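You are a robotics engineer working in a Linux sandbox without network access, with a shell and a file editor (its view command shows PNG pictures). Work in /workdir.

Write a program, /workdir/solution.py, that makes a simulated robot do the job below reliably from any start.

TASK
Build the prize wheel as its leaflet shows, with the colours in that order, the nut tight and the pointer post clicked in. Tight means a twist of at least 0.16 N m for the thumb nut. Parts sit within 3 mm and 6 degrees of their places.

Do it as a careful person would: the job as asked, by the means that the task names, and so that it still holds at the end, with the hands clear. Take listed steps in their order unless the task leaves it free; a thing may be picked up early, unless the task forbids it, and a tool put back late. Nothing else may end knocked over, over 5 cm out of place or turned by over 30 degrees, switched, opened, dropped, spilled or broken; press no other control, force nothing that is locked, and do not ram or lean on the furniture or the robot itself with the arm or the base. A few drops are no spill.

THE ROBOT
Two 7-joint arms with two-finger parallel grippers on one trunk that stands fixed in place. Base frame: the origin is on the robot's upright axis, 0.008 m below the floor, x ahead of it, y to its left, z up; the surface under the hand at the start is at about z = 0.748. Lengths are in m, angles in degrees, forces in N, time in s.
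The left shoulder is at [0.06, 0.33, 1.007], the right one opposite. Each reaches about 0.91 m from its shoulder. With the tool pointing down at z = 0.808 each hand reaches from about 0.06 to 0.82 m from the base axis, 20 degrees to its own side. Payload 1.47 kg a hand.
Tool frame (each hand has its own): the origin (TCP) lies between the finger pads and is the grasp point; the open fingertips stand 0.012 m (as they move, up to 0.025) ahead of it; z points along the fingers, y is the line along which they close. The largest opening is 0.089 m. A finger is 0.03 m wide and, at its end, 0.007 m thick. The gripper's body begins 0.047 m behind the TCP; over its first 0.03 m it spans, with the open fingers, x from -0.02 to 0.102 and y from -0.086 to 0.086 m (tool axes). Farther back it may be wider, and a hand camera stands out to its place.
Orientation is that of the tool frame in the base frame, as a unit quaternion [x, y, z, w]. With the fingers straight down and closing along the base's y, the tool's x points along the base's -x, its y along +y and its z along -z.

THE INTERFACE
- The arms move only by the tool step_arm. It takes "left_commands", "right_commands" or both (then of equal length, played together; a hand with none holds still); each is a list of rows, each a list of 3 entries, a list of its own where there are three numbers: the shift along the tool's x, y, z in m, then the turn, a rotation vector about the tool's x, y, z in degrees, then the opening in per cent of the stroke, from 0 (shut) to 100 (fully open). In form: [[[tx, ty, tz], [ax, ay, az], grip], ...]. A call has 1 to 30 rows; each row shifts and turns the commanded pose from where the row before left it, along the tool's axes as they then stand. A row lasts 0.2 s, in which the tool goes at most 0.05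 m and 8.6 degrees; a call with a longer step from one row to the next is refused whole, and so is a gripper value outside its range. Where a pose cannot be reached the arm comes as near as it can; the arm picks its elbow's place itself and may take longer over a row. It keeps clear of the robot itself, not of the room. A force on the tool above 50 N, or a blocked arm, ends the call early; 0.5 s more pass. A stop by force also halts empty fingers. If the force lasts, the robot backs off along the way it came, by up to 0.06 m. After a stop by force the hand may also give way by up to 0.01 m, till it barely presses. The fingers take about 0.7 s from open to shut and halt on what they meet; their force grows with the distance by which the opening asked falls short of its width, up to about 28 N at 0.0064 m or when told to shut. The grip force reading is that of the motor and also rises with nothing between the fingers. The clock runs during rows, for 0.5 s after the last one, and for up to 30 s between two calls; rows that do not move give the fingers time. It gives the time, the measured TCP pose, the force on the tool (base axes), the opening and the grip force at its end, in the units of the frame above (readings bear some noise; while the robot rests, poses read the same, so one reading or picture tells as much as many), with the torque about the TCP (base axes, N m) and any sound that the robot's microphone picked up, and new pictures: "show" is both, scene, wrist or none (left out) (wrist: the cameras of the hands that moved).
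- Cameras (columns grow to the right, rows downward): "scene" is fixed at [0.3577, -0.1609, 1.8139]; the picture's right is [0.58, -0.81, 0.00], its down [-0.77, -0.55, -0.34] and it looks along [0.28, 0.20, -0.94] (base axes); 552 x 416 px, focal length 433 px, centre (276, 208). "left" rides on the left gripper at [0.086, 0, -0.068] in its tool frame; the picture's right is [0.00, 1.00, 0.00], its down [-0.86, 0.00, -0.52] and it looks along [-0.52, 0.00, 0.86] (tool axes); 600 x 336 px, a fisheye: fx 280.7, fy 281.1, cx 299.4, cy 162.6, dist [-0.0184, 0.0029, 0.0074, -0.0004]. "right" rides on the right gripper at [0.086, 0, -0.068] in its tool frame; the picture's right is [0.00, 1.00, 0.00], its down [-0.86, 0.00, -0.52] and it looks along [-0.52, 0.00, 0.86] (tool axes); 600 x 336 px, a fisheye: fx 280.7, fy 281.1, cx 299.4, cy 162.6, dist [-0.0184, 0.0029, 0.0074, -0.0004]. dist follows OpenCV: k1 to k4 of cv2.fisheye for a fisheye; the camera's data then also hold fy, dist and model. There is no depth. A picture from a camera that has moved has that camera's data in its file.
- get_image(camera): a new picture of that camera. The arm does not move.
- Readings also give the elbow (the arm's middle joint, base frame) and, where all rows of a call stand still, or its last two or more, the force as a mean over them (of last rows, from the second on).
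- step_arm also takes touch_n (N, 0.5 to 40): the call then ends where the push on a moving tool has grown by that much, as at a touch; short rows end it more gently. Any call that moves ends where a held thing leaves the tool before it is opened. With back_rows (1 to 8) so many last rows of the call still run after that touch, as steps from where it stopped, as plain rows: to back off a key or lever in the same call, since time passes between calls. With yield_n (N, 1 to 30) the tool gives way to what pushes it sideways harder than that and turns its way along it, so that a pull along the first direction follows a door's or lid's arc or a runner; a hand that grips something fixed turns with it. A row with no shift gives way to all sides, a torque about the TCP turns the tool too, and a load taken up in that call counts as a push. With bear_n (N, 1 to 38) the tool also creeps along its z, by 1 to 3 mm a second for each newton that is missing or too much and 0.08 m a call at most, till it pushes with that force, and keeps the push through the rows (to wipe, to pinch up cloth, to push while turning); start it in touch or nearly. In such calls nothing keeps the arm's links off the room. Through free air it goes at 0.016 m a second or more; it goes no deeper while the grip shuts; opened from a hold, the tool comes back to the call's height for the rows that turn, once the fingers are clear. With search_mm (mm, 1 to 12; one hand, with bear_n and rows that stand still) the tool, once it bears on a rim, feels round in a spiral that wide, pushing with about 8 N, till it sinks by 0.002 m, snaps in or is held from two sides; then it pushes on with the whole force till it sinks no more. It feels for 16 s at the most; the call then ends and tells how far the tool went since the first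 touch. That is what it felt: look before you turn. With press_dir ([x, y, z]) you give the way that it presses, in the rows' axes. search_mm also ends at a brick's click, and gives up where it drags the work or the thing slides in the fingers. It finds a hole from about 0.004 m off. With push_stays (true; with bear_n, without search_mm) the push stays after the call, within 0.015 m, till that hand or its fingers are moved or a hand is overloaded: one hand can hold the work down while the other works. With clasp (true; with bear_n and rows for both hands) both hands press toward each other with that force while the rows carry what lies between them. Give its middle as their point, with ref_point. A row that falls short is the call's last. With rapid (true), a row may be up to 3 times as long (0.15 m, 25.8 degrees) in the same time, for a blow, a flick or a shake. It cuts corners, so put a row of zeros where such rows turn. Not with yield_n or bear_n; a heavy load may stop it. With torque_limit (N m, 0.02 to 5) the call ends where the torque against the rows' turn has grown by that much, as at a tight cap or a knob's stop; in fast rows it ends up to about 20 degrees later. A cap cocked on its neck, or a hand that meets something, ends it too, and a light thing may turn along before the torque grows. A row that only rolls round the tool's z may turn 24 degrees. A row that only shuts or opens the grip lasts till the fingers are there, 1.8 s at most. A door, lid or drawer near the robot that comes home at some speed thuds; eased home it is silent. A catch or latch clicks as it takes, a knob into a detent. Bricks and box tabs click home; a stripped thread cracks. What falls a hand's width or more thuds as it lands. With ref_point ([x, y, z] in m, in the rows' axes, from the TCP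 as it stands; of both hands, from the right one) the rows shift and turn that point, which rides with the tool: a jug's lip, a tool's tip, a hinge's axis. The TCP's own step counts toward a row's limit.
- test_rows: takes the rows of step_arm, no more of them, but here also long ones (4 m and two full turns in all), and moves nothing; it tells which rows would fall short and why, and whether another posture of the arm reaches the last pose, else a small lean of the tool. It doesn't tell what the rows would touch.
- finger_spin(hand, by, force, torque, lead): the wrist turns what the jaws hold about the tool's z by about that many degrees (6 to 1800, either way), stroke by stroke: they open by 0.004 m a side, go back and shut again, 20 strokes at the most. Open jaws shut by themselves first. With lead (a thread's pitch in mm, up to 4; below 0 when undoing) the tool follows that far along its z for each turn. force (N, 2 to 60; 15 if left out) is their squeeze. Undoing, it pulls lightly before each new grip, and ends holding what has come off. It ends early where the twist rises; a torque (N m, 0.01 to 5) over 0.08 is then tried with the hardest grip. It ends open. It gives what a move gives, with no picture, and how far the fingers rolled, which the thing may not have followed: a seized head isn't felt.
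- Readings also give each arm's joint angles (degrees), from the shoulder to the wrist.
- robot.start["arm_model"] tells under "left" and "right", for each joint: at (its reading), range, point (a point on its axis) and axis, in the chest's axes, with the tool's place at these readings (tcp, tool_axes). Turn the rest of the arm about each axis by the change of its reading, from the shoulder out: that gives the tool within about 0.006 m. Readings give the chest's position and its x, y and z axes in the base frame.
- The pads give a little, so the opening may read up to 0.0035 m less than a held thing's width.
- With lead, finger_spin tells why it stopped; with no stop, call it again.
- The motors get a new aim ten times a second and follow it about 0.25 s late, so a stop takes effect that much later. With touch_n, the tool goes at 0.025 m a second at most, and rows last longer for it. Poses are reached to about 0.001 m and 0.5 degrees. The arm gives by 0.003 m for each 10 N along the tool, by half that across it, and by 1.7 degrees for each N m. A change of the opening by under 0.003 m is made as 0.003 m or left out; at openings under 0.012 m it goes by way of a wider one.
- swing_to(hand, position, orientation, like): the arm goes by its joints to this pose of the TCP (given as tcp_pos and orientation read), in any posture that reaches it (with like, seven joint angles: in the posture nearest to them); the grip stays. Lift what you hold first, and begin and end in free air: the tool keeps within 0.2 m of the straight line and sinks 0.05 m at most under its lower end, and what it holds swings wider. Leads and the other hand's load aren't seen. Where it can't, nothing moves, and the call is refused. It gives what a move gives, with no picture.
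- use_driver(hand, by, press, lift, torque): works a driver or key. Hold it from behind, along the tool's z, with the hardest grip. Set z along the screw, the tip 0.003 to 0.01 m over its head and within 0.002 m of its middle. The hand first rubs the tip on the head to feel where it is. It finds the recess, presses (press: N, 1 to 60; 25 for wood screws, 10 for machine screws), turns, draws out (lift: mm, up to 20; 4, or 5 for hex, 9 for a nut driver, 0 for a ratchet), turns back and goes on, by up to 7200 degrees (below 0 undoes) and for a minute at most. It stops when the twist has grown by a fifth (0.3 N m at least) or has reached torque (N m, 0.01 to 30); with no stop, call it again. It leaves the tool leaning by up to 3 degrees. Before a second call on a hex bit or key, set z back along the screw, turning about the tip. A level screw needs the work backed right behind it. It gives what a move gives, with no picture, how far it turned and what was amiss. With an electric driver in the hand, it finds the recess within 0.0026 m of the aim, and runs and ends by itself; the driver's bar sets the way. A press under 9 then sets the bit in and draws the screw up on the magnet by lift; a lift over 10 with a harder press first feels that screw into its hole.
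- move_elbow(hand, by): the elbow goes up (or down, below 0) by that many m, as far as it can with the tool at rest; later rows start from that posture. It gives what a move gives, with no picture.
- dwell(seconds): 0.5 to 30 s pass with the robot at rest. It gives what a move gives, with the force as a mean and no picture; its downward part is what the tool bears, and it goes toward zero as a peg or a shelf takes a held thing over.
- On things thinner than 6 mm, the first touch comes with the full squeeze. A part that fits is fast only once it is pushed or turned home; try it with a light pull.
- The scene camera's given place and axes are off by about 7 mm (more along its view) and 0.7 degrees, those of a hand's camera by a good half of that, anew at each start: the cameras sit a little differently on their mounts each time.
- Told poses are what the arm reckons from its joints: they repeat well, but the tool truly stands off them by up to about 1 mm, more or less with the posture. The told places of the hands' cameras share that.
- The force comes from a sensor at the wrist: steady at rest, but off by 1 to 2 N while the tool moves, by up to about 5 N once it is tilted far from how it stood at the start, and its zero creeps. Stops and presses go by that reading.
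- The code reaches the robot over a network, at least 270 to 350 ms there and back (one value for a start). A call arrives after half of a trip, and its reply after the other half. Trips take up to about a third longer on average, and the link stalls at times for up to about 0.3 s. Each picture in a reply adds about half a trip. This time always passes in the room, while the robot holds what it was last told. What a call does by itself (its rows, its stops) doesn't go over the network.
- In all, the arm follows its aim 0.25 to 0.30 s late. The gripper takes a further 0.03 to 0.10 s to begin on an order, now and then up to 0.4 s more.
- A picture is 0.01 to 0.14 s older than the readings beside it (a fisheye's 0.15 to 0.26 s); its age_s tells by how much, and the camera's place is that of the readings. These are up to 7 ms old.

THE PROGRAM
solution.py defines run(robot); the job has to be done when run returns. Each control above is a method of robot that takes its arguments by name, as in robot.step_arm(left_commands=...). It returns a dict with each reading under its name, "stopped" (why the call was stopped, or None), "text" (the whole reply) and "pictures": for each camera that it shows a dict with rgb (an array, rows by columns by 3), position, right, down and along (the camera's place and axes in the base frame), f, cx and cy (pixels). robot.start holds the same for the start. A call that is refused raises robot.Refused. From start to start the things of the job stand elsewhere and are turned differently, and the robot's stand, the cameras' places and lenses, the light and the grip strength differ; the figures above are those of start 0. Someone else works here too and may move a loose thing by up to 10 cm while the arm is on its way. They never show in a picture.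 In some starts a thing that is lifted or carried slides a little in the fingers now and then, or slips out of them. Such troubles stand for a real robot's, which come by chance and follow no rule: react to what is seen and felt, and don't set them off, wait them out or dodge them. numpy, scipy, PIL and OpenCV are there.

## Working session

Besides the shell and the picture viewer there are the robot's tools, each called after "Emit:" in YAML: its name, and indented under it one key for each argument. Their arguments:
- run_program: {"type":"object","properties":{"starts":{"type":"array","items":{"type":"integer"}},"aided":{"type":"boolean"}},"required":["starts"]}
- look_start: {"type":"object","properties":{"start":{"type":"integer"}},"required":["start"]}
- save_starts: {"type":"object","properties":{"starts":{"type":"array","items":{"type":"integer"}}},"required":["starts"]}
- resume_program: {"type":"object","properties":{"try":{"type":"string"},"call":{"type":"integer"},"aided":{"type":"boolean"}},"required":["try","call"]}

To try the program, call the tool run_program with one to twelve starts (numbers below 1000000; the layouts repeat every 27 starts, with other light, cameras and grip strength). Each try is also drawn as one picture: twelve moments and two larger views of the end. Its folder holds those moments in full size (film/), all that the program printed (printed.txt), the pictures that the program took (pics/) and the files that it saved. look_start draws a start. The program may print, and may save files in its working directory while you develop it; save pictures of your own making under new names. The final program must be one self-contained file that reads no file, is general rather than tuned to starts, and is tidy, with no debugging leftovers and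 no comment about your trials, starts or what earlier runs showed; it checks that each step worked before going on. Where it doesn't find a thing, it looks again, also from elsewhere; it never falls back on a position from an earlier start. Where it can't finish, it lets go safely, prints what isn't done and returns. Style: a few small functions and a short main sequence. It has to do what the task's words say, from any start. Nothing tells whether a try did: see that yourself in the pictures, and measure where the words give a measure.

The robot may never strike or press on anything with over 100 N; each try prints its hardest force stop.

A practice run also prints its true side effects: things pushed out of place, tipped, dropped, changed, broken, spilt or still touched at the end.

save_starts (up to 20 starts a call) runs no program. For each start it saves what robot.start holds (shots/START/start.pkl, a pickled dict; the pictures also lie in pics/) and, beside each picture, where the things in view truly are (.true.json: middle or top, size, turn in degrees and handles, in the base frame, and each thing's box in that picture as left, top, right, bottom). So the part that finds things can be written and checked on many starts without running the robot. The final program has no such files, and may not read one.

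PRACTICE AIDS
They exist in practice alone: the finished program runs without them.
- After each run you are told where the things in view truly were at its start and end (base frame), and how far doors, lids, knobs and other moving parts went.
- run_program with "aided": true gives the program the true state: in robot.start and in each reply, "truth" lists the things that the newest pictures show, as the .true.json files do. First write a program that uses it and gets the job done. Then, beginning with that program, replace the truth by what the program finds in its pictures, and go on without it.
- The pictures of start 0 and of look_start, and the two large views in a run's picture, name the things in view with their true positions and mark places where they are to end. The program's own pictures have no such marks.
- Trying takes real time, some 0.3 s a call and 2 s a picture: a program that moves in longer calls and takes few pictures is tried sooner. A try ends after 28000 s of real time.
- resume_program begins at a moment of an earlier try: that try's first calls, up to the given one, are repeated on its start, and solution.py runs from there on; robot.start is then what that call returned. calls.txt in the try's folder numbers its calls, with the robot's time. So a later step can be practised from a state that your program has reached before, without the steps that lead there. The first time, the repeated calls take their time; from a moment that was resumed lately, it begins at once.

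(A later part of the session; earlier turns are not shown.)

```bash
cd /workdir && cat src/d_arm.py src/e_bench.py
```

```text
# ---------------------------------------------------------------- the arms

FULL_OPENING = 88.8
UPPER_ARM, FOREARM, WRIST_OFFSET, HAND_LENGTH = 297.7, 351.2, 76, 247
HAND_BODY = np.vstack([lattice((50, 68, 86, 104), (-20, 0, 20), (-47, -75, -102))]
                      + [level(ring(40, 12) * (0.8 if z > -100 else 1, 1.1), z) for z in range(-75, -300, -35)])


def finger_points(opening):
    tip = fingertip(opening)
    sections = [(15, 0, tip), (15, 7, tip), (15, 10, tip - 15), (15, 13, tip - 30), (17, 22, tip - 45), (20, 42, -47), (20, 42, -77)]
    return np.vstack([lattice((-half, 0, half), (-opening / 2 - out, opening / 2 + out), [z]) for half, out, z in sections])


class Arm:
    def __init__(self, robot, hand):
        self.robot, self.hand, self.side = robot, hand, 1 if hand == 'left' else -1
        self.shoulder = np.add(robot.start['chest position'], robot.start['arm_model'][hand]['point'][0]) * 1000
        self.mount, self.bias, self.table_tone = np.zeros(6), np.zeros(3), 0
        self.grip, self.load, self.hold = FULL_OPENING, None, None
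        self.read(robot.start)

    def read(self, reply, aim=None):
        """Takes in a reply. Rows count from the aim, which is the measured pose unless a plain move ran to its end."""
        turn = Rotation.from_quat(reply[self.hand + '_orientation']).as_rotvec(degrees=True)
        self.pose = frame(np.multiply(reply[self.hand + '_tcp_pos'], 1000) + self.bias, turn)
        self.aim = self.pose if aim is None or reply['stopped'] else aim
        self.opening, self.roll = reply[self.hand + '_grip_width'] * 1000, self.side * reply[self.hand + '_joint angles'][6]
        if self.load:
            self.load.pose = self.pose @ self.hold
            if self.opening < self.load.shape.least_width:
                name, self.load = self.load.name, None
                raise Trouble(f'the {name} slipped out')
        return reply

    def call(self, control, aim=None, **arguments):
        try:
            return self.read(control(**arguments), aim)
        except self.robot.Refused as refusal:
            raise Trouble(f'the {self.hand} arm refused: {refusal}') from None

    def posture(self, pose):
        """The joint angles with the elbow up for this pose, the wrist's place and the reach that is to spare."""
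        along, camera_side = pose[:3, 2], pose[:3, 0]
        flange = pose[:3, 3] - HAND_LENGTH * along - self.shoulder
        out = unit(flange * (1, 1, 0))
        offset = unit(out - along * (out @ along))
        wrist = flange - WRIST_OFFSET * offset
        span = np.clip(norm(wrist), 60, UPPER_ARM + FOREARM - 1)
        elbow = 22.9 + np.degrees(np.arccos((span ** 2 - UPPER_ARM ** 2 - FOREARM ** 2) / (2 * UPPER_ARM * FOREARM)))
        lift = 10.2 + np.degrees(np.arccos((span ** 2 + UPPER_ARM ** 2 - FOREARM ** 2) / (2 * span * UPPER_ARM)))
        lean = bearing_of((wrist[2], wrist @ out)) - lift
        pitch = 180 - bearing_of((-along[2], along @ out)) - lean - elbow
        roll = bearing_of((offset @ camera_side, np.cross(camera_side, offset) @ along))
        joints = [-self.side * bearing_of(out), lean, 0, elbow, 0, pitch, self.side * roll]
        return joints, wrist + self.shoulder, min(UPPER_ARM + FOREARM - norm(wrist), norm(wrist) - 175)

    def azimuth(self, place):
        return bearing_of(place[:2] - self.shoulder[:2])

    def body(self, pose, opening):
        """Points on the hand and the wrist at this pose."""
        wrist = self.posture(pose)[1]
        housing = lattice((-50, 0, 50), self.side * np.array([-50, 10, 70, 125]), (-48, 48))
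        return np.vstack([apply(pose, finger_points(opening)), apply(pose, HAND_BODY), apply(flat(*wrist, self.azimuth(wrist)), housing)])

    def swing(self, pose):
        self.call(self.robot.swing_to, pose, hand=self.hand, position=((pose[:3, 3] - self.bias) / 1000).tolist(),
                  orientation=Rotation.from_matrix(pose[:3, :3]).as_quat().tolist(), like=np.clip(self.posture(pose)[0], -174, 174).tolist())
        if norm(between(self.pose, pose)[0]) > 8:
            raise Trouble(f'the {self.hand} arm was held up')

    def follow(self, poses, **options):
        """Moves through the poses, one row each."""
        steps = [between(start, end) for start, end in zip([self.aim, *poses], poses)]
        rows = [[(shift / 1000).tolist(), turn.tolist(), 100 * min(self.grip / FULL_OPENING, 1)] for shift, turn in steps]
        return self.call(self.robot.step_arm, None if 'bear_n' in options else poses[-1], **{self.hand + '_commands': rows}, **options)

    def line(self, goal, step=15, **options):
        shift, turn = between(self.aim, goal)
        count = int(np.clip(max(norm(shift) / step, norm(turn) / 5) + 1, 1, 30))
        return self.follow([self.aim @ frame(shift * share, turn * share) for share in np.linspace(0, 1, count + 1)[1:]], **options)

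    def touches(self, goal, step=2, force=3):
        """Moves toward the goal and tells whether it met something on the way."""
        return bool(self.line(goal, step, touch_n=force)['stopped'])

    def press(self, force, **options):
        return self.follow([self.aim] * 10, bear_n=force, press_dir=(-self.aim[2, :3]).tolist(), **options)

    def clicks(self, force):
        """Presses down, giving way sideways, and tells whether a click was heard. The swing takes the push off again."""
        text = self.press(force, yield_n=1.5)['text']
        self.swing(self.pose)
        return 'snap' in text or 'click' in text

    def spin(self, angle, **options):
        """Spins a nut along its thread. Gives how far the fingers rolled and why they stopped."""
        rolled, stopped, way = 0, None, 1 if angle > 0 else -1
        for _ in range(6):
            if not stopped and rolled < abs(angle):
                reply = self.call(self.robot.finger_spin, hand=self.hand, by=900 * way, lead=PITCH * way, **options)
                rolled, stopped = rolled + abs(reply['fingers rolled']), reply['stopped']
        self.grip = self.opening
        return rolled, stopped or ''

    def take(self, thing):
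        self.load, self.hold = thing, inv(self.pose) @ thing.pose

    def jaws(self, opening):
        self.grip = opening
        self.follow([self.aim])

    def release(self):
        self.load = None
        self.jaws(self.opening + 12)

    def view(self):
        return View(self.follow([self.aim] * 2, show='wrist')['pictures'][self.hand], self)


# ---------------------------------------------------------------- the bench and the ways across it

WEDGE_COLOURS = ('red', 'yellow', 'green', 'blue')


class Bench:
    """What is known of the work place. Things are listed in the order in which they are best told apart."""

    def __init__(self, robot):
        self.arms = [Arm(robot, 'right'), Arm(robot, 'left')]
        self.top, self.axes, self.half_width, self.clutter, self.snags = 745, flat(), 500, None, []
        self.foot, self.disc = Thing('foot', FOOT, 'black'), Thing('disc', DISC, 'white')
        self.leaflet, self.holder = Thing('leaflet', LEAFLET, 'paper'), Thing('holder', HOLDER, 'wood')
        self.wedges = [Thing(colour + ' wedge', WEDGE, colour) for colour in WEDGE_COLOURS * 2]
        self.cover, self.pointer = Thing('cover', COVER, 'yellow'), Thing('pointer', POINTER, 'red')
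        self.bearing, self.nut = Thing('bearing', BEARING, 'steel'), Thing('nut', NUT, 'black')
        self.post = Thing('post', POST, 'steel')
        self.things = [self.foot, self.disc, self.leaflet, *self.wedges, self.cover, self.holder, self.post,
                       self.pointer, self.bearing, self.nut]
        self.built = [self.foot]

    def others(self, *things):
        return [thing for thing in self.things if thing.pose is not None and thing not in things]

    def wheel(self):
        return [thing for thing in self.built if thing in (self.disc, *self.wedges, self.cover)]

    def stand(self):
        return [thing for thing in self.built if thing not in self.wheel()]

    def astray(self, thing):
        """Whether it lies on something else."""
        return thing is not self.post and thing.pose[2, 3] > self.top + 3

    def beyond(self, points):
        """How far the points lie over a neighbour's place."""
        return abs(apply(inv(self.axes), points)[..., 1]) - self.half_width

    def room(self, points, *ignored, limit=40):
        """How far each point is from the nearest thing."""
        room = np.full(len(points), float(limit))
        for thing in self.others(*ignored):
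            local = apply(inv(thing.pose), points)
            near = (norm(local[:, :2], axis=1) < thing.shape.radius + limit) & (local[:, 2] < thing.shape.height + limit)
            room[near] = np.minimum(room[near], thing.distance(points[near]))
        return room

    def clearance(self, points, *ignored):
        """The least distance of the points from the things and from what the neighbours may have standing there."""
        neighbours = np.maximum(40 - self.beyond(points), points[:, 2] - self.top - 170)
        if self.clutter:
            aside = self.clutter.query(points[:, :2], distance_upper_bound=50)[0]
            neighbours = np.where(aside > CELL, np.maximum(neighbours, aside), neighbours)
        leaflet = np.inf if self.leaflet.pose is None else self.leaflet.distance(points).min() - 5
        return min(self.room(points, *ignored).min(), leaflet, max(neighbours.min(), neighbours.min() / 2))

    def bare_spots(self, margin, *ignored):
        spots = lattice(np.arange(300, 800, 10), np.arange(-400, 450, 10), [self.top])
        return spots[(self.room(spots, *ignored, limit=margin) >= margin) & (self.beyond(spots) < -margin)]

    def free_spot(self, margin, *ignored):
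        """A bare spot that both hands reach with ease."""
        spots = self.bare_spots(margin, *ignored)
        if not len(spots):
            raise Trouble('there is no room on the table')
        return spots[norm(spots[:, :2] - (500, 0), axis=1).argmin()]


def stance(arm, pose, roll=None):
    """The numbers that tool_pose takes, the yaw counted through as the wrist's roll is."""
    roll = arm.side * arm.posture(pose)[0][6] if roll is None else roll
    near = arm.azimuth(pose[:3, 3]) + roll
    return np.array([*pose[:3, 3], near + wrap(bearing_of(pose[:, 1]) + 90 - near), bearing_of((-pose[2, 2], pose[2, 0]))])


def clear_route(bench, arm, corners):
    """Stops along the corners, raised as little as keeps the hand and its load off everything; None if there are none."""
    def swept(start, end):
        poses = [tool_pose(*place) for place in np.linspace(start, end, 2 + int(max(abs(end - start) / (15, 15, 30, 10, 10))))]
        load = [apply(pose @ arm.hold, arm.load.shape.points) for pose in poses if arm.load]
        return bench.clearance(np.vstack([arm.body(pose, arm.opening) for pose in poses] + load), arm.load)

    stride, turn, margin = (130, 45, 16) if arm.load else (220, 90, 30)
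    stops = corners[:1]
    for start, end in zip(corners, corners[1:]):
        legs = np.ceil(max(norm((end - start)[:3]) / stride, abs(end - start)[3] / turn))
        stops += list(np.linspace(start, end, int(legs) + 1)[1:])
    up, lifts = np.eye(5)[2], []
    for start, end in zip(stops, stops[1:]):
        needed = min([margin] + [swept(stop, stop) - 2 for stop in (start, end) if stop is stops[0] or stop is stops[-1]])
        lifts.append(next((lift for lift in (0, 12, 25, 40, 60, 90, 130, 180, 240, 300)
                           if swept(start + lift * up, end + lift * up) >= needed), None))
    if None in lifts:
        return None
    route = [stop + max(before, after) * up for stop, before, after in zip(stops, [0, *lifts], [*lifts, 0])]
    route = route[0 if lifts[0] else 1:] + (stops[-1:] if lifts[-1] else [])
    return route if all(arm.posture(tool_pose(*stop))[2] > 1 for stop in route) else None


def travel(bench, arm, goal):
    """Goes to a pose by the shortest clear way, drawing back toward the robot first or last if need be."""
    start, end, back = stance(arm, arm.pose, arm.roll), stance(arm, goal), -np.eye(5)[0]
    if max(abs(end - start)) < 3:
        return
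    routes = []
    for first, last in sorted(lattice((0, 90, 200), (0, 90, 200)), key=sum):
        if not routes or min(routes)[0] > norm((end - start)[:3]) + 100:
            route = clear_route(bench, arm, [start, start + first * back, end + last * back, end])
            if route:
                routes.append((norm(np.diff([start, *route], axis=0)[:, :3], axis=1).sum(), len(routes), route))
    if not routes:
        raise Trouble(f'the {arm.hand} arm has no clear way')
    for stop in min(routes)[2]:
        arm.swing(tool_pose(*stop))


def park(bench, arm):
    travel(bench, arm, tool_pose(360, 500 * arm.side, bench.top + 330, 30 * arm.side, 0))


def park_both(bench):
    for arm in bench.arms:
        park(bench, arm)


def go(bench, arm, goal):
    for other in bench.arms:
        if other is not arm:
            park(bench, other)
    travel(bench, arm, goal)


def look(bench, arm, pose=None):
    """A view from that pose, with its colours taken against the bare table's."""
    if pose is not None:
        go(bench, arm, pose)
    view = arm.view()
    table = view.tones(bench.bare_spots(15))
    if len(table) > 20:
        arm.table_tone = np.median(table, 0)
    view.tone -= arm.table_tone
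    return view


def look_down(bench, place):
    """A wide view of a place from above, by the nearer hand."""
    arm = bench.arms[int(place[1, 3] > 0)]
    out = place[:2, 3] - arm.shoulder[:2]
    x, y = arm.shoulder[:2] + unit(out) * np.clip(norm(out) - 30, 340, 660)
    return look(bench, arm, tool_pose(x, y, bench.top + 200, bearing_of(out), 22))


# ---------------------------------------------------------------- getting to know the bench

def overview(bench, arm, aside=240):
    return [look(bench, arm, tool_pose(x, aside * arm.side, bench.top + 335, 0, tilt)) for x, tilt in ((460, 10), (580, 22), (680, 35))]


def whole_plan(bench, views, height=0):
    return Plan(views, (620, 40, bench.top + height), (420, 620))


def find_borders(bench, views):
    """The work place is the widest stretch of the table's colour; its sides run where that stretch is narrowest.

    Beyond them, whatever no view shows as bare table counts as a neighbour's clutter.
    """
    plans = [whole_plan(bench, some) for some in (views, *([view] for view in views))]
    masks = [plans[0].mask('table')] + [plan.mask('table') + plan.mask('shaded table') for plan in plans]
    table, *bare = (cv2.morphologyEx(np.uint8(mask), cv2.MORPH_OPEN, np.ones((7, 7))) for mask in masks)
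    _, labels, stats, _ = cv2.connectedComponentsWithStats(table)
    points = plans[0].points
    outline = cv2.convexHull(np.float32(points[labels == 1 + stats[1:, cv2.CC_STAT_AREA].argmax(), :2]))[:, 0]
    axes = min((flat(yaw=yaw) for yaw in np.arange(-20, 20, 0.25)), key=lambda axes: np.ptp(outline @ axes[:2, 1]))
    across = outline @ axes[:2, 1]
    bench.axes, bench.half_width = axes @ flat(y=(across.max() + across.min()) / 2), np.ptp(across) / 2
    bench.clutter = KDTree(points[~np.any(bare, 0) & (bench.beyond(points) > 40), :2])


def possible_places(bench, thing, plan):
    """Where in the plan's plane a thing may lie: on the table beside the other things, or higher up on top of them."""
    places = plan.points.reshape(-1, 3) + (0, 0, 2)
    room = bench.room(places, thing, limit=25)
    possible = room >= 5 if places[0, 2] < bench.top + 5 else room < 25
    possible &= bench.room(places, thing, *(other for other in bench.things if other.colour != thing.colour)) > 12
    possible &= (bench.beyond(places) < -150) & (places[:, 0] > 550) if thing is bench.leaflet else bench.beyond(places) < 40
    return possible.reshape(plan.seen.shape)


def find(bench, thing, views, *plans, needed=0.2):
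    """Looks for a thing in plans made from the views, and tells whether its edges match as well as needed."""
    if thing is bench.post:
        thing.pose = None if bench.holder.pose is None else raised(bench.holder.pose, 4)
        return thing.pose is not None
    shape, turns, spread, least = thing.shape, None, (6, 6, 0, 0, 0, {0: 0, 45: 22}.get(thing.shape.period, 6)), 0.55
    if thing is bench.leaflet:
        shape, turns, spread, least = LEAFLET_HEM, range(-24, 25, 2), (10, 25, 0, 0, 0, 3), 0
    best, best_pose = needed, thing.pose
    for plan in plans:
        score, thing.pose = plan.best_place(shape, thing.colour, possible_places(bench, thing, plan), turns)
        match = score > least and fit(views, [thing], spread, bench.others()) - 0.2 * bench.astray(thing)
        if match > best:
            best, best_pose = match, thing.pose
    thing.pose = best_pose
    return best > needed


def seek(bench, thing):
    """Looks for a thing round the place where it was last, then all over the table, asking less of each look."""
    for aside, needed in ((0, 0.4), (240, 0.3), (130, 0.25), (0, 0.2), (350, 0.2)):
        if aside or thing.pose is not None:
            views = [view for arm in bench.arms for view in overview(bench, arm, aside)] if aside else [look_down(bench, thing.pose)]
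            if find(bench, thing, views, *(whole_plan(bench, views, height) for height in (0, 6, 32)), needed=needed):
                return
    raise Trouble(f'the {thing.name} is nowhere to be seen')


def find_all(bench, views, things):
    """Looks for the things afresh and gives those that it misses."""
    plan = whole_plan(bench, views)
    for thing in things:
        thing.pose = None
    return [thing for thing in things if not find(bench, thing, views, plan)]


def feel_table(bench, arm, plan):
    """The table's height, by touch at a spot that looks bare."""
    bare = cv2.distanceTransform(cv2.medianBlur(np.uint8(plan.mask('table')), 5), cv2.DIST_L2, 3) * CELL
    x, y, _ = plan.points.reshape(-1, 3)[np.argmax(bare.clip(0, 55) - norm(plan.points[..., :2] - (500, 0), axis=2) / 8)]
    arm.jaws(20)
    above = tool_pose(x, y, bench.top + 25 + fingertip(20), arm.azimuth(np.array([x, y])), 0)
    go(bench, arm, raised(above, 40))
    arm.line(above)
    if not arm.touches(raised(above, -58)):
        raise Trouble('the table was not felt')
    height = arm.pose[2, 3] - fingertip(arm.opening)
    arm.line(raised(above, 40))
    arm.jaws(FULL_OPENING)
    return height


def calibrate(bench, arm, far_views):
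    """Finds how the camera sits on the hand from views of the foot from all round."""
    for _ in range(2):
        mount, out = arm.mount.copy(), bench.foot.pose[:2, 3] - arm.shoulder[:2]
        x, y = arm.shoulder[:2] + unit(out) * min(norm(out) - 30, 680)
        views = [look(bench, arm, tool_pose(x, y, bench.top + 140, bearing_of(out) + roll, tilt))
                 for roll, tilt in ((-130, 0), (-65, 0), (0, 25), (65, 0), (130, 0))]
        if fit(far_views + views, [bench.foot], (10, 10, 0, 0, 0, 5), mount_spread=(6, 6, 15, 1, 1, 1)) > 0.5:
            return
        arm.mount[:], far_views[:] = mount, overview(bench, arm, 130)
        find(bench, bench.foot, far_views, whole_plan(bench, far_views))
    raise Trouble(f'the {arm.hand} camera does not agree with itself')


def survey(bench):
    """Finds the things roughly, then the table's height and the cameras' errors, and then the things exactly."""
    right, left = bench.arms
    views = {arm: overview(bench, arm) for arm in (left, right)}
    plan = whole_plan(bench, views[left] + views[right])
    find_borders(bench, views[left] + views[right])
    if bench.foot in find_all(bench, views[left] + views[right], bench.things):
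        seek(bench, bench.foot)
    height = feel_table(bench, right, plan)
    move(bench.others(), flat(z=height - bench.top))
    bench.top = height
    calibrate(bench, right, views[right])
    foot = bench.foot.pose
    left.bias[2] = bench.top - feel_table(bench, left, plan)
    calibrate(bench, left, views[left])
    if apart(foot, bench.foot.pose) < 6:
        left.bias[:2], bench.foot.pose = (foot - bench.foot.pose)[:2, 3], foot
    find_borders(bench, views[left] + views[right])
    for thing in find_all(bench, views[left] + views[right], bench.things[1:]):
        seek(bench, thing)


def colours_round(view, middle, radii):
    """The colours of a wheel's eight fields, anticlockwise from its x axis; None unless each clearly comes twice."""
    colours = []
    for field in range(8):
        points = np.array([(middle @ flat(yaw=45 * field + turn) @ flat(radius))[:3, 3] for radius in radii for turn in (-10, -5, 0, 5, 10)])
        tones = view.tones(points)
        colours += [colour for colour in WEDGE_COLOURS if has_colour(tones, colour).sum() > 0.5 * len(points)]
    return colours if sorted(colours) == sorted(WEDGE_COLOURS * 2) else None


def read_leaflet(bench):
    """The colours in the leaflet's view from above, anticlockwise from the pointer."""
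    arm = bench.arms[0]
    for back, aside in ((170, -126), (200, -170), (190, -70)):
        view = look(bench, arm, bench.leaflet.pose @ tool_pose(-back, aside, 160, 0, 40))
        drawing = bench.leaflet.pose @ flat(-96) @ frame(turn=(0, -63.2, 0)) @ flat(44, -126)
        colours = colours_round(view, drawing, (13, 16, 19, 22, 25))
        if colours:
            return colours
    raise Trouble('the leaflet could not be read')
```

```bash
cd /workdir && cat src/f_job.py
```

```text
# ---------------------------------------------------------------- taking hold

Grasp = namedtuple('Grasp', 'cost arm tool width goal')
TILTS = (0, 10, 20, 30, 40, 50, -10)


def tool_on(turn, tilt, width, floor):
    """The tool in a part's own frame, with the part's axis on the pads and the lowest finger corner at floor."""
    aside = np.clip(tilt / 2.5, -8, 8)
    height = floor + (15 - abs(aside)) * abs(np.sin(np.radians(tilt))) + 6 * np.cos(np.radians(tilt))
    return tool_pose(0, 0, height, turn, tilt) @ frame((aside, 0, 6 - fingertip(width)))


def stand_off(pose, height=60):
    """Where the hand waits and looks, before and after it is at that pose."""
    return raised(pose, height) @ frame((0, 0, -25))


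def strain(arm, pose):
    """What speaks against a pose: a stretched arm, a wrist rolled far, a tool that leans far out of the arm's plane."""
    joints, _, spare = arm.posture(pose)
    roll, spare = abs(joints[6]), min(spare, arm.posture(stand_off(pose))[2] + 2)
    sideways = abs(pose[:3, 2] @ flat(yaw=arm.azimuth(pose[:3, 3]))[:3, 1])
    if spare < 4 or roll > 160:
        return np.inf
    return max(25 - spare, 0) / 2 + roll / 100 + max(roll - 125, 0) / 5 + 30 * max(sideways - 0.35, 0)


def crowding(bench, arm, pose, opening, thing):
    points = arm.body(pose, opening)
    clearance = min(bench.clearance(points, thing), apply(pose, HAND_BODY)[:, 2].min() - bench.top - 10)
    snags = sum(apart(pose, snag) < 30 and norm(between(pose, snag)[1]) < 20 for snag in bench.snags)
    return max(12 - clearance, 0) + 10 * max(3 - clearance, 0) + 15 * snags ** 2


def best_grasp(bench, thing, base, offsets, tilts):
    """The easiest way to take a thing so that the same hand can put it at one of these offsets from the base."""
    options = []
    for arm in bench.arms:
        for turn, width, floor, drawback in thing.shape.grips:
            for tilt in tilts:
                tool = tool_on(turn, tilt, width, floor)
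                cost = strain(arm, thing.pose @ tool) + abs(tilt) * (0.4 if tilt > 0 else 0.8)
                cost += drawback + apart(arm.pose, thing.pose) / 200
                if cost < np.inf:
                    options += [Grasp(cost + strain(arm, base @ offset @ tool) + abs(wrap(yaw_of(base @ offset) - yaw_of(thing.pose))) / 60,
                                      arm, tool, width, offset) for offset in offsets]
    best = Grasp(np.inf, None, None, None, None)
    for option in sorted(options, key=lambda option: option.cost):
        cost = option.cost
        for pose in (thing.pose, base @ option.goal):
            if cost < best.cost:
                cost += crowding(bench, option.arm, pose @ option.tool, option.width + 14, thing)
        if cost < best.cost:
            best = option._replace(cost=cost)
    return best


def alike(thing, offset):
    """The offsets at which the thing looks the same as at this one."""
    return [offset @ flat(yaw=yaw) for yaw in range(0, 360, thing.shape.period or 30)]


def locate(bench, thing, grasp):
    """Looks at a thing from close by, or else seeks it. Tells whether it lay about where it was thought to."""
    expected = thing.pose
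    go(bench, grasp.arm, stand_off(expected @ grasp.tool, 110 if thing is bench.disc else 60))
    grasp.arm.grip = grasp.width + 50
    view = look(bench, grasp.arm)
    if thing is bench.post:
        found = fit([view], [thing, bench.holder], (5, 5, 0, 0, 0, 4)) > 0.3 and fit([view], [thing], (2, 2, 0, 0, 0, 0), bench.others()) > 0.3
    else:
        found = find(bench, thing, [view], Plan([view], expected[:3, 3], (thing.shape.radius + 110,) * 2))
    if not found:
        seek(bench, thing)
    turned = wrap(yaw_of(thing.pose) - yaw_of(expected), thing.shape.period or 1)
    thing.pose = flat(*thing.pose[:3, 3], yaw_of(expected) + turned)
    return found and apart(thing.pose, expected) < 10 and abs(turned) < 8


def take_hold(bench, thing, grasp):
    arm, pose = grasp.arm, thing.pose @ grasp.tool
    leeway = 11 if bench.astray(thing) else 3
    arm.grip = grasp.width + 11 + leeway
    if arm.touches(raised(pose, thing.shape.height + 5 + leeway), 5, 6) or arm.touches(pose, 4, 5):
        if arm.pose[2, 3] > pose[2, 3] + leeway:
            bench.snags.append(pose)
            raise Trouble(f'the hand met something above the {thing.name}')
        arm.line(raised(arm.aim, 2))
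    arm.jaws(0)
    if not thing.shape.least_width < arm.opening < grasp.width + 3:
        raise Trouble(f'the fingers missed the {thing.name}')
    if thing.shape in (POST, POINTER):
        thing.pose = thing.pose @ flat(yaw=wrap(bearing_of(arm.pose[:, 1]) - yaw_of(thing.pose), 90))
    arm.take(thing)


def lift_clear(bench, arm):
    """Lifts the load straight up till it is above the spindle, and lets go if it is stuck."""
    goal = raised(arm.aim, max(bench.top + SPINDLE_TOP + 15 - arm.load.pose[2, 3], 1))
    if arm.touches(goal, 4, 7):
        arm.release()
        raise Trouble('a part is stuck')


def lift_off(bench, arm):
    """Lifts the load off the table, drawing it away from under the wheel's rim first."""
    points = apply(raised(arm.load.pose, 5), arm.load.shape.points)
    shifts = lattice(range(-40, 41, 4), range(-40, 41, 4), [0])
    free = norm((points + shifts[:, None] - bench.foot.pose[:3, 3])[..., :2], axis=2).min(1) > DISC.radius + 10
    if bench.disc in bench.built and not free[len(shifts) // 2]:
        shift = max(shifts[free], key=lambda shift: bench.room(points + shift, arm.load, limit=5).min() - norm(shift) / 5)
        arm.line(raised(arm.aim, 5))
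        arm.line(frame(shift) @ arm.aim, 4)
    arm.line(raised(arm.aim, 18), 5)


def set_down(bench, arm, goal):
    travel(bench, arm, raised(goal @ inv(arm.hold), 25))
    arm.touches(raised(goal @ inv(arm.hold), -10), 3)
    thing = arm.load
    arm.release()
    thing.pose = goal
    arm.line(raised(arm.aim, 45))


def fetch(bench, thing, base, offset):
    """Picks a thing up in a grasp that suits its seat; where there is none, it first moves it to a handier spot."""
    for _ in range(8):
        grasp, spot = best_grasp(bench, thing, base.pose, alike(thing, offset), [0] if thing is bench.nut else TILTS), None
        astray = bench.astray(thing)
        if astray or grasp.cost > 35 and thing is not bench.post:
            place = flat(*bench.free_spot(thing.shape.radius + 25, thing))
            relay = best_grasp(bench, thing, place, [flat(yaw=yaw) for yaw in range(0, 360, 45)], TILTS)
            if astray or relay.cost + 12 < grasp.cost or apart(place, thing.pose) > 100:
                grasp, spot = relay, place
        if grasp.cost > 300:
            raise Trouble(f'the {thing.name} is out of reach')
        if locate(bench, thing, grasp):
            take_hold(bench, thing, grasp)
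            (lift_clear if astray else lift_off)(bench, grasp.arm)
            if spot is None:
                return grasp
            set_down(bench, grasp.arm, spot @ grasp.goal)
    raise Trouble(f'the {thing.name} could not be taken')


def let_go(bench):
    """Puts down what a hand still holds and lifts the hands clear."""
    for arm in bench.arms:
        if arm.load:
            lift_clear(bench, arm)
            spot = flat(*bench.free_spot(arm.load.shape.radius + 25, arm.load), yaw_of(arm.load.pose))
            set_down(bench, arm, raised(bench.holder.pose, 4) if arm.load is bench.post else spot)
        elif arm.pose[2, 3] < bench.top + 130:
            arm.release()
            arm.line(raised(arm.aim, 60))
        if arm.opening < FULL_OPENING - 3:
            arm.jaws(FULL_OPENING)


# ---------------------------------------------------------------- keeping track of the work

def track(bench, view, base, shift=3, turn=8):
    """Corrects the place of the wheel or of its stand, whichever the base belongs to, and gives the match."""
    if base is bench.foot:
        return fit([view], bench.stand(), (shift, shift, 0, 0, 0, turn / 2), bench.others())
    match = fit([view], bench.wheel(), (shift, shift, 0, 0, 0, turn), bench.others())
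    move(bench.stand(), flat(*(bench.disc.pose - bench.foot.pose)[:2, 3]))
    return match


def review(bench):
    """Finds what is built so far anew, in case it was shifted or the wheel was turned. Gives the view."""
    view, foot = look_down(bench, bench.foot.pose), bench.foot.pose
    if bench.disc not in bench.built:
        if not find(bench, bench.foot, [view], whole_plan(bench, [view])):
            seek(bench, bench.foot)
        move(bench.built[1:], bench.foot.pose @ inv(foot))
        return view
    starts = [(bench.disc.pose @ flat(yaw=turn), abs(turn) / 2000) for turn in range(-135, 181, 45)]
    fit_from(starts, [view], bench.wheel(), (15, 15, 0, 0, 0, 22), bench.others())
    if track(bench, view, bench.disc) < 0.3:
        raise Trouble('the wheel is not where it was')
    track(bench, view, bench.foot, 0, 20)
    return view


def check_hold(view, grasp):
    """Measures how the part really sits in the fingers; a tall one may have slid down and tipped."""
    thing = grasp.arm.load
    tall, turns = thing.shape in (DISC, POST), thing.shape in (DISC, WEDGE)
    starts = [(raised(thing.pose, -slid), slid / 500) for slid in ((0, 8, 18) if tall else [0])]
    pads = thing.pose @ flat(yaw=bearing_of(grasp.tool[:, 1]) + 90)
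    fit_from(starts, [view], [thing], (4, 2, 4 * tall, 0, 4 * tall, 8 * turns), pivot=pads)
    grasp.arm.take(thing)


def check_seat(bench, arm, thing, base, offset):
    """Lets go, draws the hand back and makes sure that the thing is seen in its seat."""
    if arm.load:
        arm.release()
    arm.line(raised(arm.aim, 30), 8)
    arm.grip = FULL_OPENING
    arm.line(stand_off(arm.aim, 30), 20)
    view = look(bench, arm)
    if thing is not bench.disc:
        track(bench, view, base)
    thing.pose = base.pose @ offset
    match = fit([view], [thing], (4, 4, 0, 0, 0, {45: 22, 360: 8}.get(thing.shape.period, 0)), bench.others())
    shift, turn = between(base.pose @ offset, thing.pose)
    if match < 0.2 or norm(shift) > (2.2 if thing.shape is WEDGE else 4) or thing.shape.period == 360 and norm(turn) > 5:
        raise Trouble(f'the {thing.name} is not in its seat')
    bench.built.append(thing)
    if thing is not bench.disc:
        thing.pose = base.pose @ offset
        track(bench, view, base)


# ---------------------------------------------------------------- putting together

def bring(bench, grasp, base, entry):
    """Carries the part over its seat, lines it up by eye and gives the tool's pose for the seat."""
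    arm = grasp.arm
    view = look(bench, arm, raised(base.pose @ grasp.goal @ inv(arm.hold), entry + 22))
    check_hold(view, grasp)
    if arm.load not in (bench.disc, bench.pointer) and track(bench, view, base) < 0.3:
        raise Trouble(f'the {base.name} is not where it was')
    seated = base.pose @ grasp.goal @ inv(arm.hold)
    arm.touches(raised(seated, entry + 9), 6, 5)
    return seated


def slide_on(bench, arm, seated, slack=6):
    """Lowers the part till it bears within slack of its seat, feeling for the hole wherever it catches above that."""
    for width in (3, 4, 5):
        touched = arm.touches(raised(arm.aim, seated[2, 3] - arm.aim[2, 3] - 4))
        if arm.pose[2, 3] > seated[2, 3] + slack:
            arm.press(4, search_mm=width)
        elif arm.pose[2, 3] > seated[2, 3] + 2:
            arm.press(4)
        if touched and arm.pose[2, 3] < seated[2, 3] + slack:
            return
    raise Trouble(f'the {arm.load.name} does not go on')


def lay_in(bench, arm, seated):
    arm.touches(raised(seated, -1), 1.5, 2)


def screw_on(bench, arm, seated):
    """Starts the nut on its thread in one long turn, then spins it down till it is tight. If it binds early, it comes off again."""
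    axis = flat(*arm.load.pose[:3, 3])
    travel(bench, arm, about(axis, (0, 0, 6, 0, 0, arm.azimuth(axis[:3, 3]) + 140 - yaw_of(seated))) @ arm.aim)
    slide_on(bench, arm, raised(seated, THREAD_LENGTH), 2.5)
    for _ in range(2):
        axis = flat(*arm.load.pose[:3, 3])
        arm.follow([about(axis, (0, 0, 0, 0, 0, -turn)) @ arm.aim for turn in range(10, 141, 10)], bear_n=4, torque_limit=TIGHT)
    arm.touches(raised(arm.aim, 8), 0.5)
    if arm.load.pose[2, 3] > axis[2, 3] + 2.5:
        raise Trouble('the nut did not take the thread')
    arm.release()
    whole = 360 * THREAD_LENGTH / PITCH
    rolled, stopped = arm.spin(2 * whole, torque=TIGHT)
    if 'rose to the torque' not in stopped or rolled < 0.55 * whole:
        arm.spin(-whole)
        arm.jaws(0)
        arm.load = bench.nut
        raise Trouble('the nut does not run down tight')


def click_in(bench, arm, seated):
    """Presses the post home. Where the fingers slide along it instead, they press on the shoulders beside its tenon."""
    slide_on(bench, arm, seated, 12)
    tenon = flat(*arm.load.pose[:3, 3]) @ tool_on(*stance(arm, arm.pose)[3:], 10, 56)
    if arm.clicks(20) or arm.clicks(32):
        return
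    arm.release()
    arm.line(raised(tenon, 8))
    arm.jaws(13)
    arm.touches(raised(tenon, -15))
    clicked = arm.clicks(38) or arm.clicks(38)
    arm.jaws(30)
    if not clicked:
        raise Trouble('the post did not click')


def assemble(bench, thing, base, offset, entry, put=slide_on):
    """Brings a thing to an offset from the base; it first meets its counterpart at entry above that seat.

    After a mishap it tries once more with the same hold, or else starts afresh from wherever the thing lies.
    """
    grasp = None
    for attempt in range(7):
        try:
            if grasp and grasp.arm.load and (attempt % 2 or thing is bench.post):
                lift_clear(bench, grasp.arm)
            else:
                if attempt:
                    grasp = None
                    let_go(bench)
                    review(bench)
                    seek(bench, thing)
                grasp = fetch(bench, thing, base, offset)
            put(bench, grasp.arm, bring(bench, grasp, base, entry))
            return check_seat(bench, grasp.arm, thing, base, offset)
        except Trouble as trouble:
            print('Mishap:', trouble)
    raise Trouble(f'the {thing.name} could not be put in place')


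def turn_wheel(bench, turn):
    """Turns the wheel by its nearest peg."""
    wedge = min(bench.wedges, key=lambda wedge: wedge.pose[0, 3])
    arc = [about(bench.disc.pose, (0, 0, 0, 0, 0, turn * share)) for share in np.linspace(0, 1, 16)[1:]]
    grasp = best_grasp(bench, wedge, arc[-1] @ wedge.pose, [flat()], TILTS)
    go(bench, grasp.arm, stand_off(wedge.pose @ grasp.tool))
    take_hold(bench, wedge, grasp)
    grasp.arm.load = None
    grasp.arm.follow([motion @ grasp.arm.aim for motion in arc], touch_n=6)
    move(bench.wheel(), arc[-1])


def set_wheel_straight(bench):
    """Has the first field face the socket, as in the leaflet, should the wheel have turned on its bearing."""
    for _ in range(5):
        try:
            let_go(bench)
            review(bench)
            turn = wrap(yaw_of(bench.foot.pose) - yaw_of(bench.disc.pose))
            if abs(turn) < 3:
                return
            turn_wheel(bench, np.clip(turn, -45, 45))
        except Trouble as trouble:
            print('Mishap:', trouble)
    let_go(bench)


def build(bench):
    survey(bench)
    colours = read_leaflet(bench)
    assemble(bench, bench.bearing, bench.foot, flat(z=16), SPINDLE_TOP - 16)
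    assemble(bench, bench.disc, bench.foot, flat(z=26), SPINDLE_TOP - 26)
    for field, colour in enumerate(colours):
        wedge = min((wedge for wedge in bench.wedges if wedge.colour == colour and wedge not in bench.built),
                    key=lambda wedge: apart(wedge.pose, bench.foot.pose))
        assemble(bench, wedge, bench.disc, flat(yaw=45 * field) @ flat(PEG_RADIUS + 1, z=5), 6, lay_in)
    assemble(bench, bench.cover, bench.disc, flat(z=13), SPINDLE_TOP - 39)
    assemble(bench, bench.nut, bench.disc, flat(z=31.5), SPINDLE_TOP - 57.5, screw_on)
    set_wheel_straight(bench)
    assemble(bench, bench.post, bench.foot, flat(SOCKET_RADIUS, z=8), 15, click_in)
    assemble(bench, bench.pointer, bench.foot, flat(SOCKET_RADIUS, z=64, yaw=180), 13)
    if colours_round(review(bench), raised(bench.disc.pose, 11), (35, 42, 49, 70)) != colours:
        raise Trouble('the colours are not as in the leaflet')


def run(robot):
    bench = Bench(robot)
    for step in (build, let_go, let_go, park_both):
        try:
            step(bench)
        except Trouble as trouble:
            loose = [thing.name for thing in bench.things if thing not in (*bench.built, bench.leaflet, bench.holder)]
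            print(f'Not done: {trouble}. Still loose: {", ".join(loose) or "nothing"}.')
```

```bash
cd /workdir && cat src/z_dev.py mk.sh lg.sh ed.py fh.py
```

```text
# ================= development only =================
import pickle, time, traceback, os
np.set_printoptions(suppress=True, precision=1, linewidth=220)
_D = dict(n=0, t=0, truth=[], log=None, bench=None, img={}, depth=0)
def LOG(*a):
    if _D['log'] is None: _D['log'] = open('log.txt', 'w')
    print(*a, file=_D['log'], flush=True)
class _Robot:
    def __init__(s, r): s.r = r; s.start = r.start; s.Refused = r.Refused
    def __getattr__(s, name):
        def call(**kw):
            _D['n'] += 1
            hand = kw.get('hand') or ('left' if 'left_commands' in kw else 'right')
            opts = {k: v for k, v in kw.items() if k not in ('hand', 'left_commands', 'right_commands', 'position', 'orientation', 'like', 'press_dir')}
            try: r = getattr(s.r, name)(**kw)
            except s.Refused as e:
                LOG('   #', _D['n'], name, hand, 'REFUSED', e, kw); raise
            _D['pics'] = _D.get('pics', 0) + len(r.get('pictures') or ())
            if r.get('truth'): _D['truth'] = r['truth']
            if 'time_s' not in r: return r
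            ex = [l[:150] for l in r['text'].split('\n') if l and not l.startswith(('left_', 'right_', 'chest', 'time_s', 'picture', 'truth')) and 'joints allow' not in l]
            LOG('   #', _D['n'], r['time_s'], name[:5], hand[0], len(kw.get(hand + '_commands', [])) or '', opts or '', np.array(r[hand + '_tcp_pos']) * 1000, 'F', r[hand + '_ft_force'], 'Tz', r[hand + '_wrist_torque'][2], 'w', round(r[hand + '_grip_width'] * 1000, 1),
                np.int32(r[hand + '_joint angles']) if name == 'swing_to' else '', ex or '')
            if any('heard' in l and 'snap' not in l for l in ex): print('#', _D['n'], [l for l in ex if 'heard' in l])
            return r
        return call
def _true(thing):
    best = None
    for t in _D['truth']:
        n = t['name']
        if not all(w in n for w in thing.name.split()) or (thing.name == 'pointer' and 'post' in n): continue
        c = np.array(t['centre']) * 1000; p = flat(c[0], c[1], t['foot_top_z'][0] * 1000, t['yaw'] + 90)
        p = p @ (flat(-30.3) if 'foot' in n else flat(28.8) if 'wedge' in n else flat(yaw=180) @ flat(-20.3) if n == 'red pointer' else flat())
        if best is None or apart(p, thing.pose) < best[0]: best = apart(p, thing.pose), p, t
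    if best is None: return ''
    return f"err {(thing.pose - best[1])[:3, 3]} {wrap(yaw_of(thing.pose) - yaw_of(best[1]), thing.shape.period or .01):.1f} tilt {best[2]['tilt']}"
_view_init = View.__init__
def _vi(self, picture, arm):
    _view_init(self, picture, arm); self.state = dict(mount=arm.mount.copy(), bias=arm.bias.copy(), pose=arm.pose, opening=arm.opening, hand=arm.hand, lens={k: v for k, v in picture.items() if k != 'rgb'})
View.__init__ = _vi
_fit = fit
def fit(views, things, spread, others=(), pivot=None, **kw):
    if len(views) == 1 and _D['bench']:
        b = _D['bench']; _D.setdefault('fits', []).append(dict(n=_D['n'], pic=_D['pics'], arm=views[0].state, things=[b.things.index(t) for t in things], poses=[t.pose for t in b.things],
                                                               spread=spread, others=[b.things.index(t) for t in others], pivot=pivot, truth=_D['truth'], top=b.top))
    p0 = things[0].pose; pv = p0 if pivot is None else pivot
    q = _fit(views, things, spread, others, pivot, **kw)
    LOG('  fit', things[0].name, len(things), round(q, 2), *between(pv, things[0].pose @ inv(p0) @ pv), 'at', things[0].pose[:3, 3], round(yaw_of(things[0].pose), 1), _true(things[0]) if len(views) == 1 else '', views[0].mount.round(2).tolist() if kw else '')
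    if len(views) == 1:
        v = views[0]; key = _D['n']
        if key not in _D['img']:
            img = ((v.lens['rgb'][..., ::-1] / 255.) ** .75 * 255).astype(np.uint8); img[v.clear == 0] = img[v.clear == 0] * (1, .7, .7)
            _D['img'] = {key: cv2.resize(img, None, fx=2, fy=2, interpolation=cv2.INTER_CUBIC)}; col = (255, 0, 255)
        else: col = (255, 255, 0)
        img = _D['img'][key]
        for u in (v.project(visible_edges(v, things, others)[0]) + .5) * 2 - .5: cv2.circle(img, (int(round(u[0])), int(round(u[1]))), 1, col, -1)
        cv2.imwrite(f'fit_{key:03d}.jpg', img[::-1, ::-1][:, 200:1000])
    return q
_best_place = Plan.best_place
def _bp(self, shape, colour, *a):
    r = _best_place(self, shape, colour, *a); LOG('  place', colour, round(shape.radius), round(float(r[0]), 2), r[1][:3, 3], round(yaw_of(r[1]))); return r
Plan.best_place = _bp
def _wrap(name):
    f = globals()[name]
    def g(*a, **k):
        what = ' '.join(x.name if isinstance(x, Thing) else x.hand for x in a if isinstance(x, (Thing, Arm)))
        t = time.process_time(); LOG('>', name, what)
        if isinstance(a[0], Bench): _D['bench'] = a[0]
        if name == 'assemble': _save(a[0])
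        try: r = f(*a, **k)
        except Trouble as e:
            if not getattr(e, 'said', 0): e.said = 1; LOG('! TROUBLE', name, what, e); print('#', _D['n'], end=' ')
            raise
        if name == 'read_leaflet': _D['colours'] = r
        if isinstance(r, Grasp): LOG('<', name, what, round(r.cost, 1), r.arm and (r.arm.hand, round(bearing_of(r.tool[:, 1]) + 90), round(bearing_of((-r.tool[2, 2], r.tool[2, 0])))), 'cpu', round(time.process_time() - t, 1))
        elif isinstance(r, (bool, np.bool_, float, str)) or name == 'read_leaflet': LOG('<', name, what, r)
        return r
    globals()[name] = g
def _save(b):
    pickle.dump(dict(colours=_D.get('colours'), top=b.top, axes=b.axes, hw=b.half_width, clutter=np.int16(b.clutter.data[b.beyond(level(b.clutter.data, 0)) < 160]), poses=[t.pose for t in b.things], built=[b.things.index(t) for t in b.built],
                     arms=[(a.mount, a.bias, a.table_tone) for a in b.arms]), open(f"state_{_D['n']:03d}.pkl", 'wb'))
for _n in 'survey feel_table calibrate read_leaflet assemble fetch best_grasp locate seek take_hold set_down bring slide_on lay_in screw_on click_in check_seat let_go review set_wheel_straight turn_wheel lift_clear'.split(): _wrap(_n)
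_DROP = {}
if _DROP:
    _rng = np.random.default_rng(int(time.time() * 1000) % 2 ** 31); _swing = Arm.swing; _left = {}
    def _dropswing(self, pose):
        t = self.load; far = apart(self.aim, pose)
        if t and _left.setdefault(t, _DROP.get(t.name.split()[-1], 0)) > 0 and (_rng.random() < .35 or apart(pose, _D['bench'].foot.pose) < (135 if t.name[:2] == 'po' else 100)):
            _left[t] -= 1; shift, turn = between(self.aim, pose); n = int(max(norm(shift) / 24, norm(turn) / 7, 2)) + 1; k = int(_rng.integers(0, n)); w = self.opening
            ps = [self.aim @ frame(shift * s, turn * s) for s in np.linspace(0, 1, n + 1)]; ps += [ps[-1]] * 2
            rows = [[(a / 1000).tolist(), b.tolist(), (w + 12) / .888 if i >= k else 0] for i, (a, b) in enumerate(between(p, q) for p, q in zip(ps, ps[1:]))]
            self.load = None; self.call(self.robot.step_arm, pose, **{self.hand + '_commands': rows}); t.pose = pose @ self.hold
            self.jaws(FULL_OPENING); self.line(stand_off(self.aim, 50)); v = self.view(); cv2.imwrite(f"drop_{_D['n']:03d}.jpg", v.lens['rgb'][..., ::-1])
            LOG('DROP', t.name, k, n, 'h', round(t.pose[2, 3] - _D['bench'].top), _true(t)); self.line(pose); self.load = t; self.jaws(0)
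        _swing(self, pose)
    Arm.swing = _dropswing
    if _DROP.get('skip'):
        _asm = assemble; _seek = seek
        def seek(b, t):
            _left[t.name] = _left.get(t.name, 0) + 1
            if _left[t.name] > 3: raise KeyError(t.name)
            _seek(b, t)
        def assemble(b, t, *a, **k):
            _left[t.name] = 0
            try: _asm(b, t, *a, **k)
            except (Trouble, KeyError) as e: print('SKIP', t.name); LOG('SKIP', t.name); let_go(b)
_RESUME = None
if _RESUME:
    _S = pickle.loads(_RESUME); _todo = _S['built'][1:]; _assemble = assemble
    def survey(b):
        b.top, b.axes, b.half_width = _S['top'], _S['axes'], _S['hw']; b.clutter = KDTree(_S['clutter']) if 'clutter' in _S else None
        for t, p in zip(b.things, _S['poses']): t.pose = p
        for a, v in zip(b.arms, _S['arms']): a.mount, a.bias, a.table_tone = v
        _D['n'] = _S['n']
    def read_leaflet(b): return _S.get('colours') or ['red', 'yellow', 'blue', 'green'] * 2
    def assemble(b, *a, **k):
        if _todo: b.built.append(b.things[_todo.pop(0)])
        else: _assemble(b, *a, **k)
_run = run
def run(robot):
    try: _run(_Robot(robot))
    except Exception: LOG(traceback.format_exc()); print(traceback.format_exc()[-700:])
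    pickle.dump(_D.get('fits'), open('fits.pkl', 'wb'))
    print('calls', _D['n'], 'cpu', round(time.process_time()))
#!/bin/bash
# mk.sh [final | runs/X/state_N.pkl]
cd /workdir; cat src/[a-y]_*.py > solution.py; [ "$1" = final ] || cat src/z_dev.py >> solution.py
python - "$1" <<'P'
import sys,ast,pickle,re
s=open('/workdir/solution.py').read(); a=sys.argv[1]
if a.endswith('.pkl'):
    d=pickle.load(open(a,'rb')); d['n']=int(re.search(r'state_(\d+)',a)[1]); s=s.replace('_RESUME = None','_RESUME = %r'%pickle.dumps(d)); open('/workdir/solution.py','w').write(s)
import os
if os.environ.get('DROP'): s=s.replace('_DROP = {}','_DROP = dict(%s)'%os.environ['DROP']); open('/workdir/solution.py','w').write(s)
ast.parse(s); print(s.count('\n'),'lines')
P
#!/bin/bash
# lg.sh run from [to]
L=$(ls -d /workdir/runs/$1/ | tail -1)log.txt
sed -n "/$2/,/${3:-ZZZZ}/p" $L | grep -v "^   #.* swing [lr] .*\] *$\|^> \|  place" | sed 's/; the commanded pose.*//; s/; the comm.*//; s/the force on the tool changed by as much as was asked/TOUCH/; s/ (\(left\|right\) hand)//; s/the \(left\|right\) tool went since the first touch/went/; s/ step_//; s/stopped in //; s/^   //' | tr -d "'{}\"" | tr -s ' ' | cut -c1-${W:-190}
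def sub(p,a,b,n=1):
    p='/workdir/src/'+p if '/' not in p else p
    s=open(p).read(); assert s.count(a)>=1,(p,a); assert n==0 or s.count(a)==n,(p,a,s.count(a)); open(p,'w').write(s.replace(a,b))
def fn(p,name,new,indent=''):
    import re
    p='/workdir/src/'+p; s=open(p).read(); a=s.index(indent+'def '+name+'('); 
    m=re.search(r'\n\n\n' if not indent else r'\n\n(?=    def |\n)|\n\Z',s[a:]); b=a+m.start() if m else len(s)-1
    open(p,'w').write(s[:a]+new.strip('\n')+s[b:])
import pickle,glob,sys,numpy as np,cv2,types
from numpy.linalg import inv
np.set_printoptions(suppress=True,precision=2,linewidth=200)
def core():
    S=types.ModuleType('S'); exec(''.join(open(f).read() for f in sorted(glob.glob('/workdir/src/[a-y]_*.py'))),S.__dict__); return S
S=core()
START=pickle.load(open('/workdir/shots/0/start.pkl','rb'))
def load(d):
    F=pickle.load(open(d+'/fits.pkl','rb')) or []; pics=sorted(p for p in glob.glob(d+'/pics/*.png') if not p.split('/')[-1].startswith('000'))
    for f in F: f['file']=pics[f['pic']-1]; f['run']=d
    return F
def scene(f):
    b=S.Bench(types.SimpleNamespace(start=START)); b.top=f['top']
    for t,p in zip(b.things,f['poses']): t.pose=None if p is None else p.copy()
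    a=b.arms[f['arm']['hand']=='left']
    for k in ('mount','bias','pose','opening'): setattr(a,k,np.copy(f['arm'][k]) if k!='opening' else f['arm'][k])
    v=S.View(dict(f['arm']['lens'],rgb=cv2.imread(f['file'])[...,::-1]),a)
    return b,a,v
def true(f,thing):
    best=None; flat=S.flat
    for t in f['truth']:
        n=t['name']
        if not all(w in n for w in thing.name.split()) or (thing.name=='pointer' and 'post' in n): continue
        c=np.array(t['centre'])*1000; p=flat(c[0],c[1],t['foot_top_z'][0]*1000,t['yaw']+90)
        p=p@(flat(-30.3) if 'foot' in n else flat(28.8) if 'wedge' in n else flat(yaw=180)@flat(-20.3) if n=='red pointer' else flat())
        if best is None or S.apart(p,thing.pose)<best[0]: best=S.apart(p,thing.pose),p,t
    return best and best[1:]
def overlay(v,groups,others=(),k=2):
    img=((v.lens['rgb'][...,::-1]/255.)**.75*255).astype(np.uint8); img=cv2.resize(img,None,fx=k,fy=k,interpolation=cv2.INTER_CUBIC)
    for things,col in zip(groups,[(255,0,255),(255,255,0),(0,0,0)]):
        for u in (v.project(S.visible_edges(v,things,others)[0])+.5)*k-.5: cv2.circle(img,(int(round(u[0])),int(round(u[1]))),1,col,-1)
    return img[::-1,::-1][:,100*k:500*k]
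```

```bash
cd /workdir && cp -r src src_bak3 && ./mk.sh
```

```text
1288 lines
```

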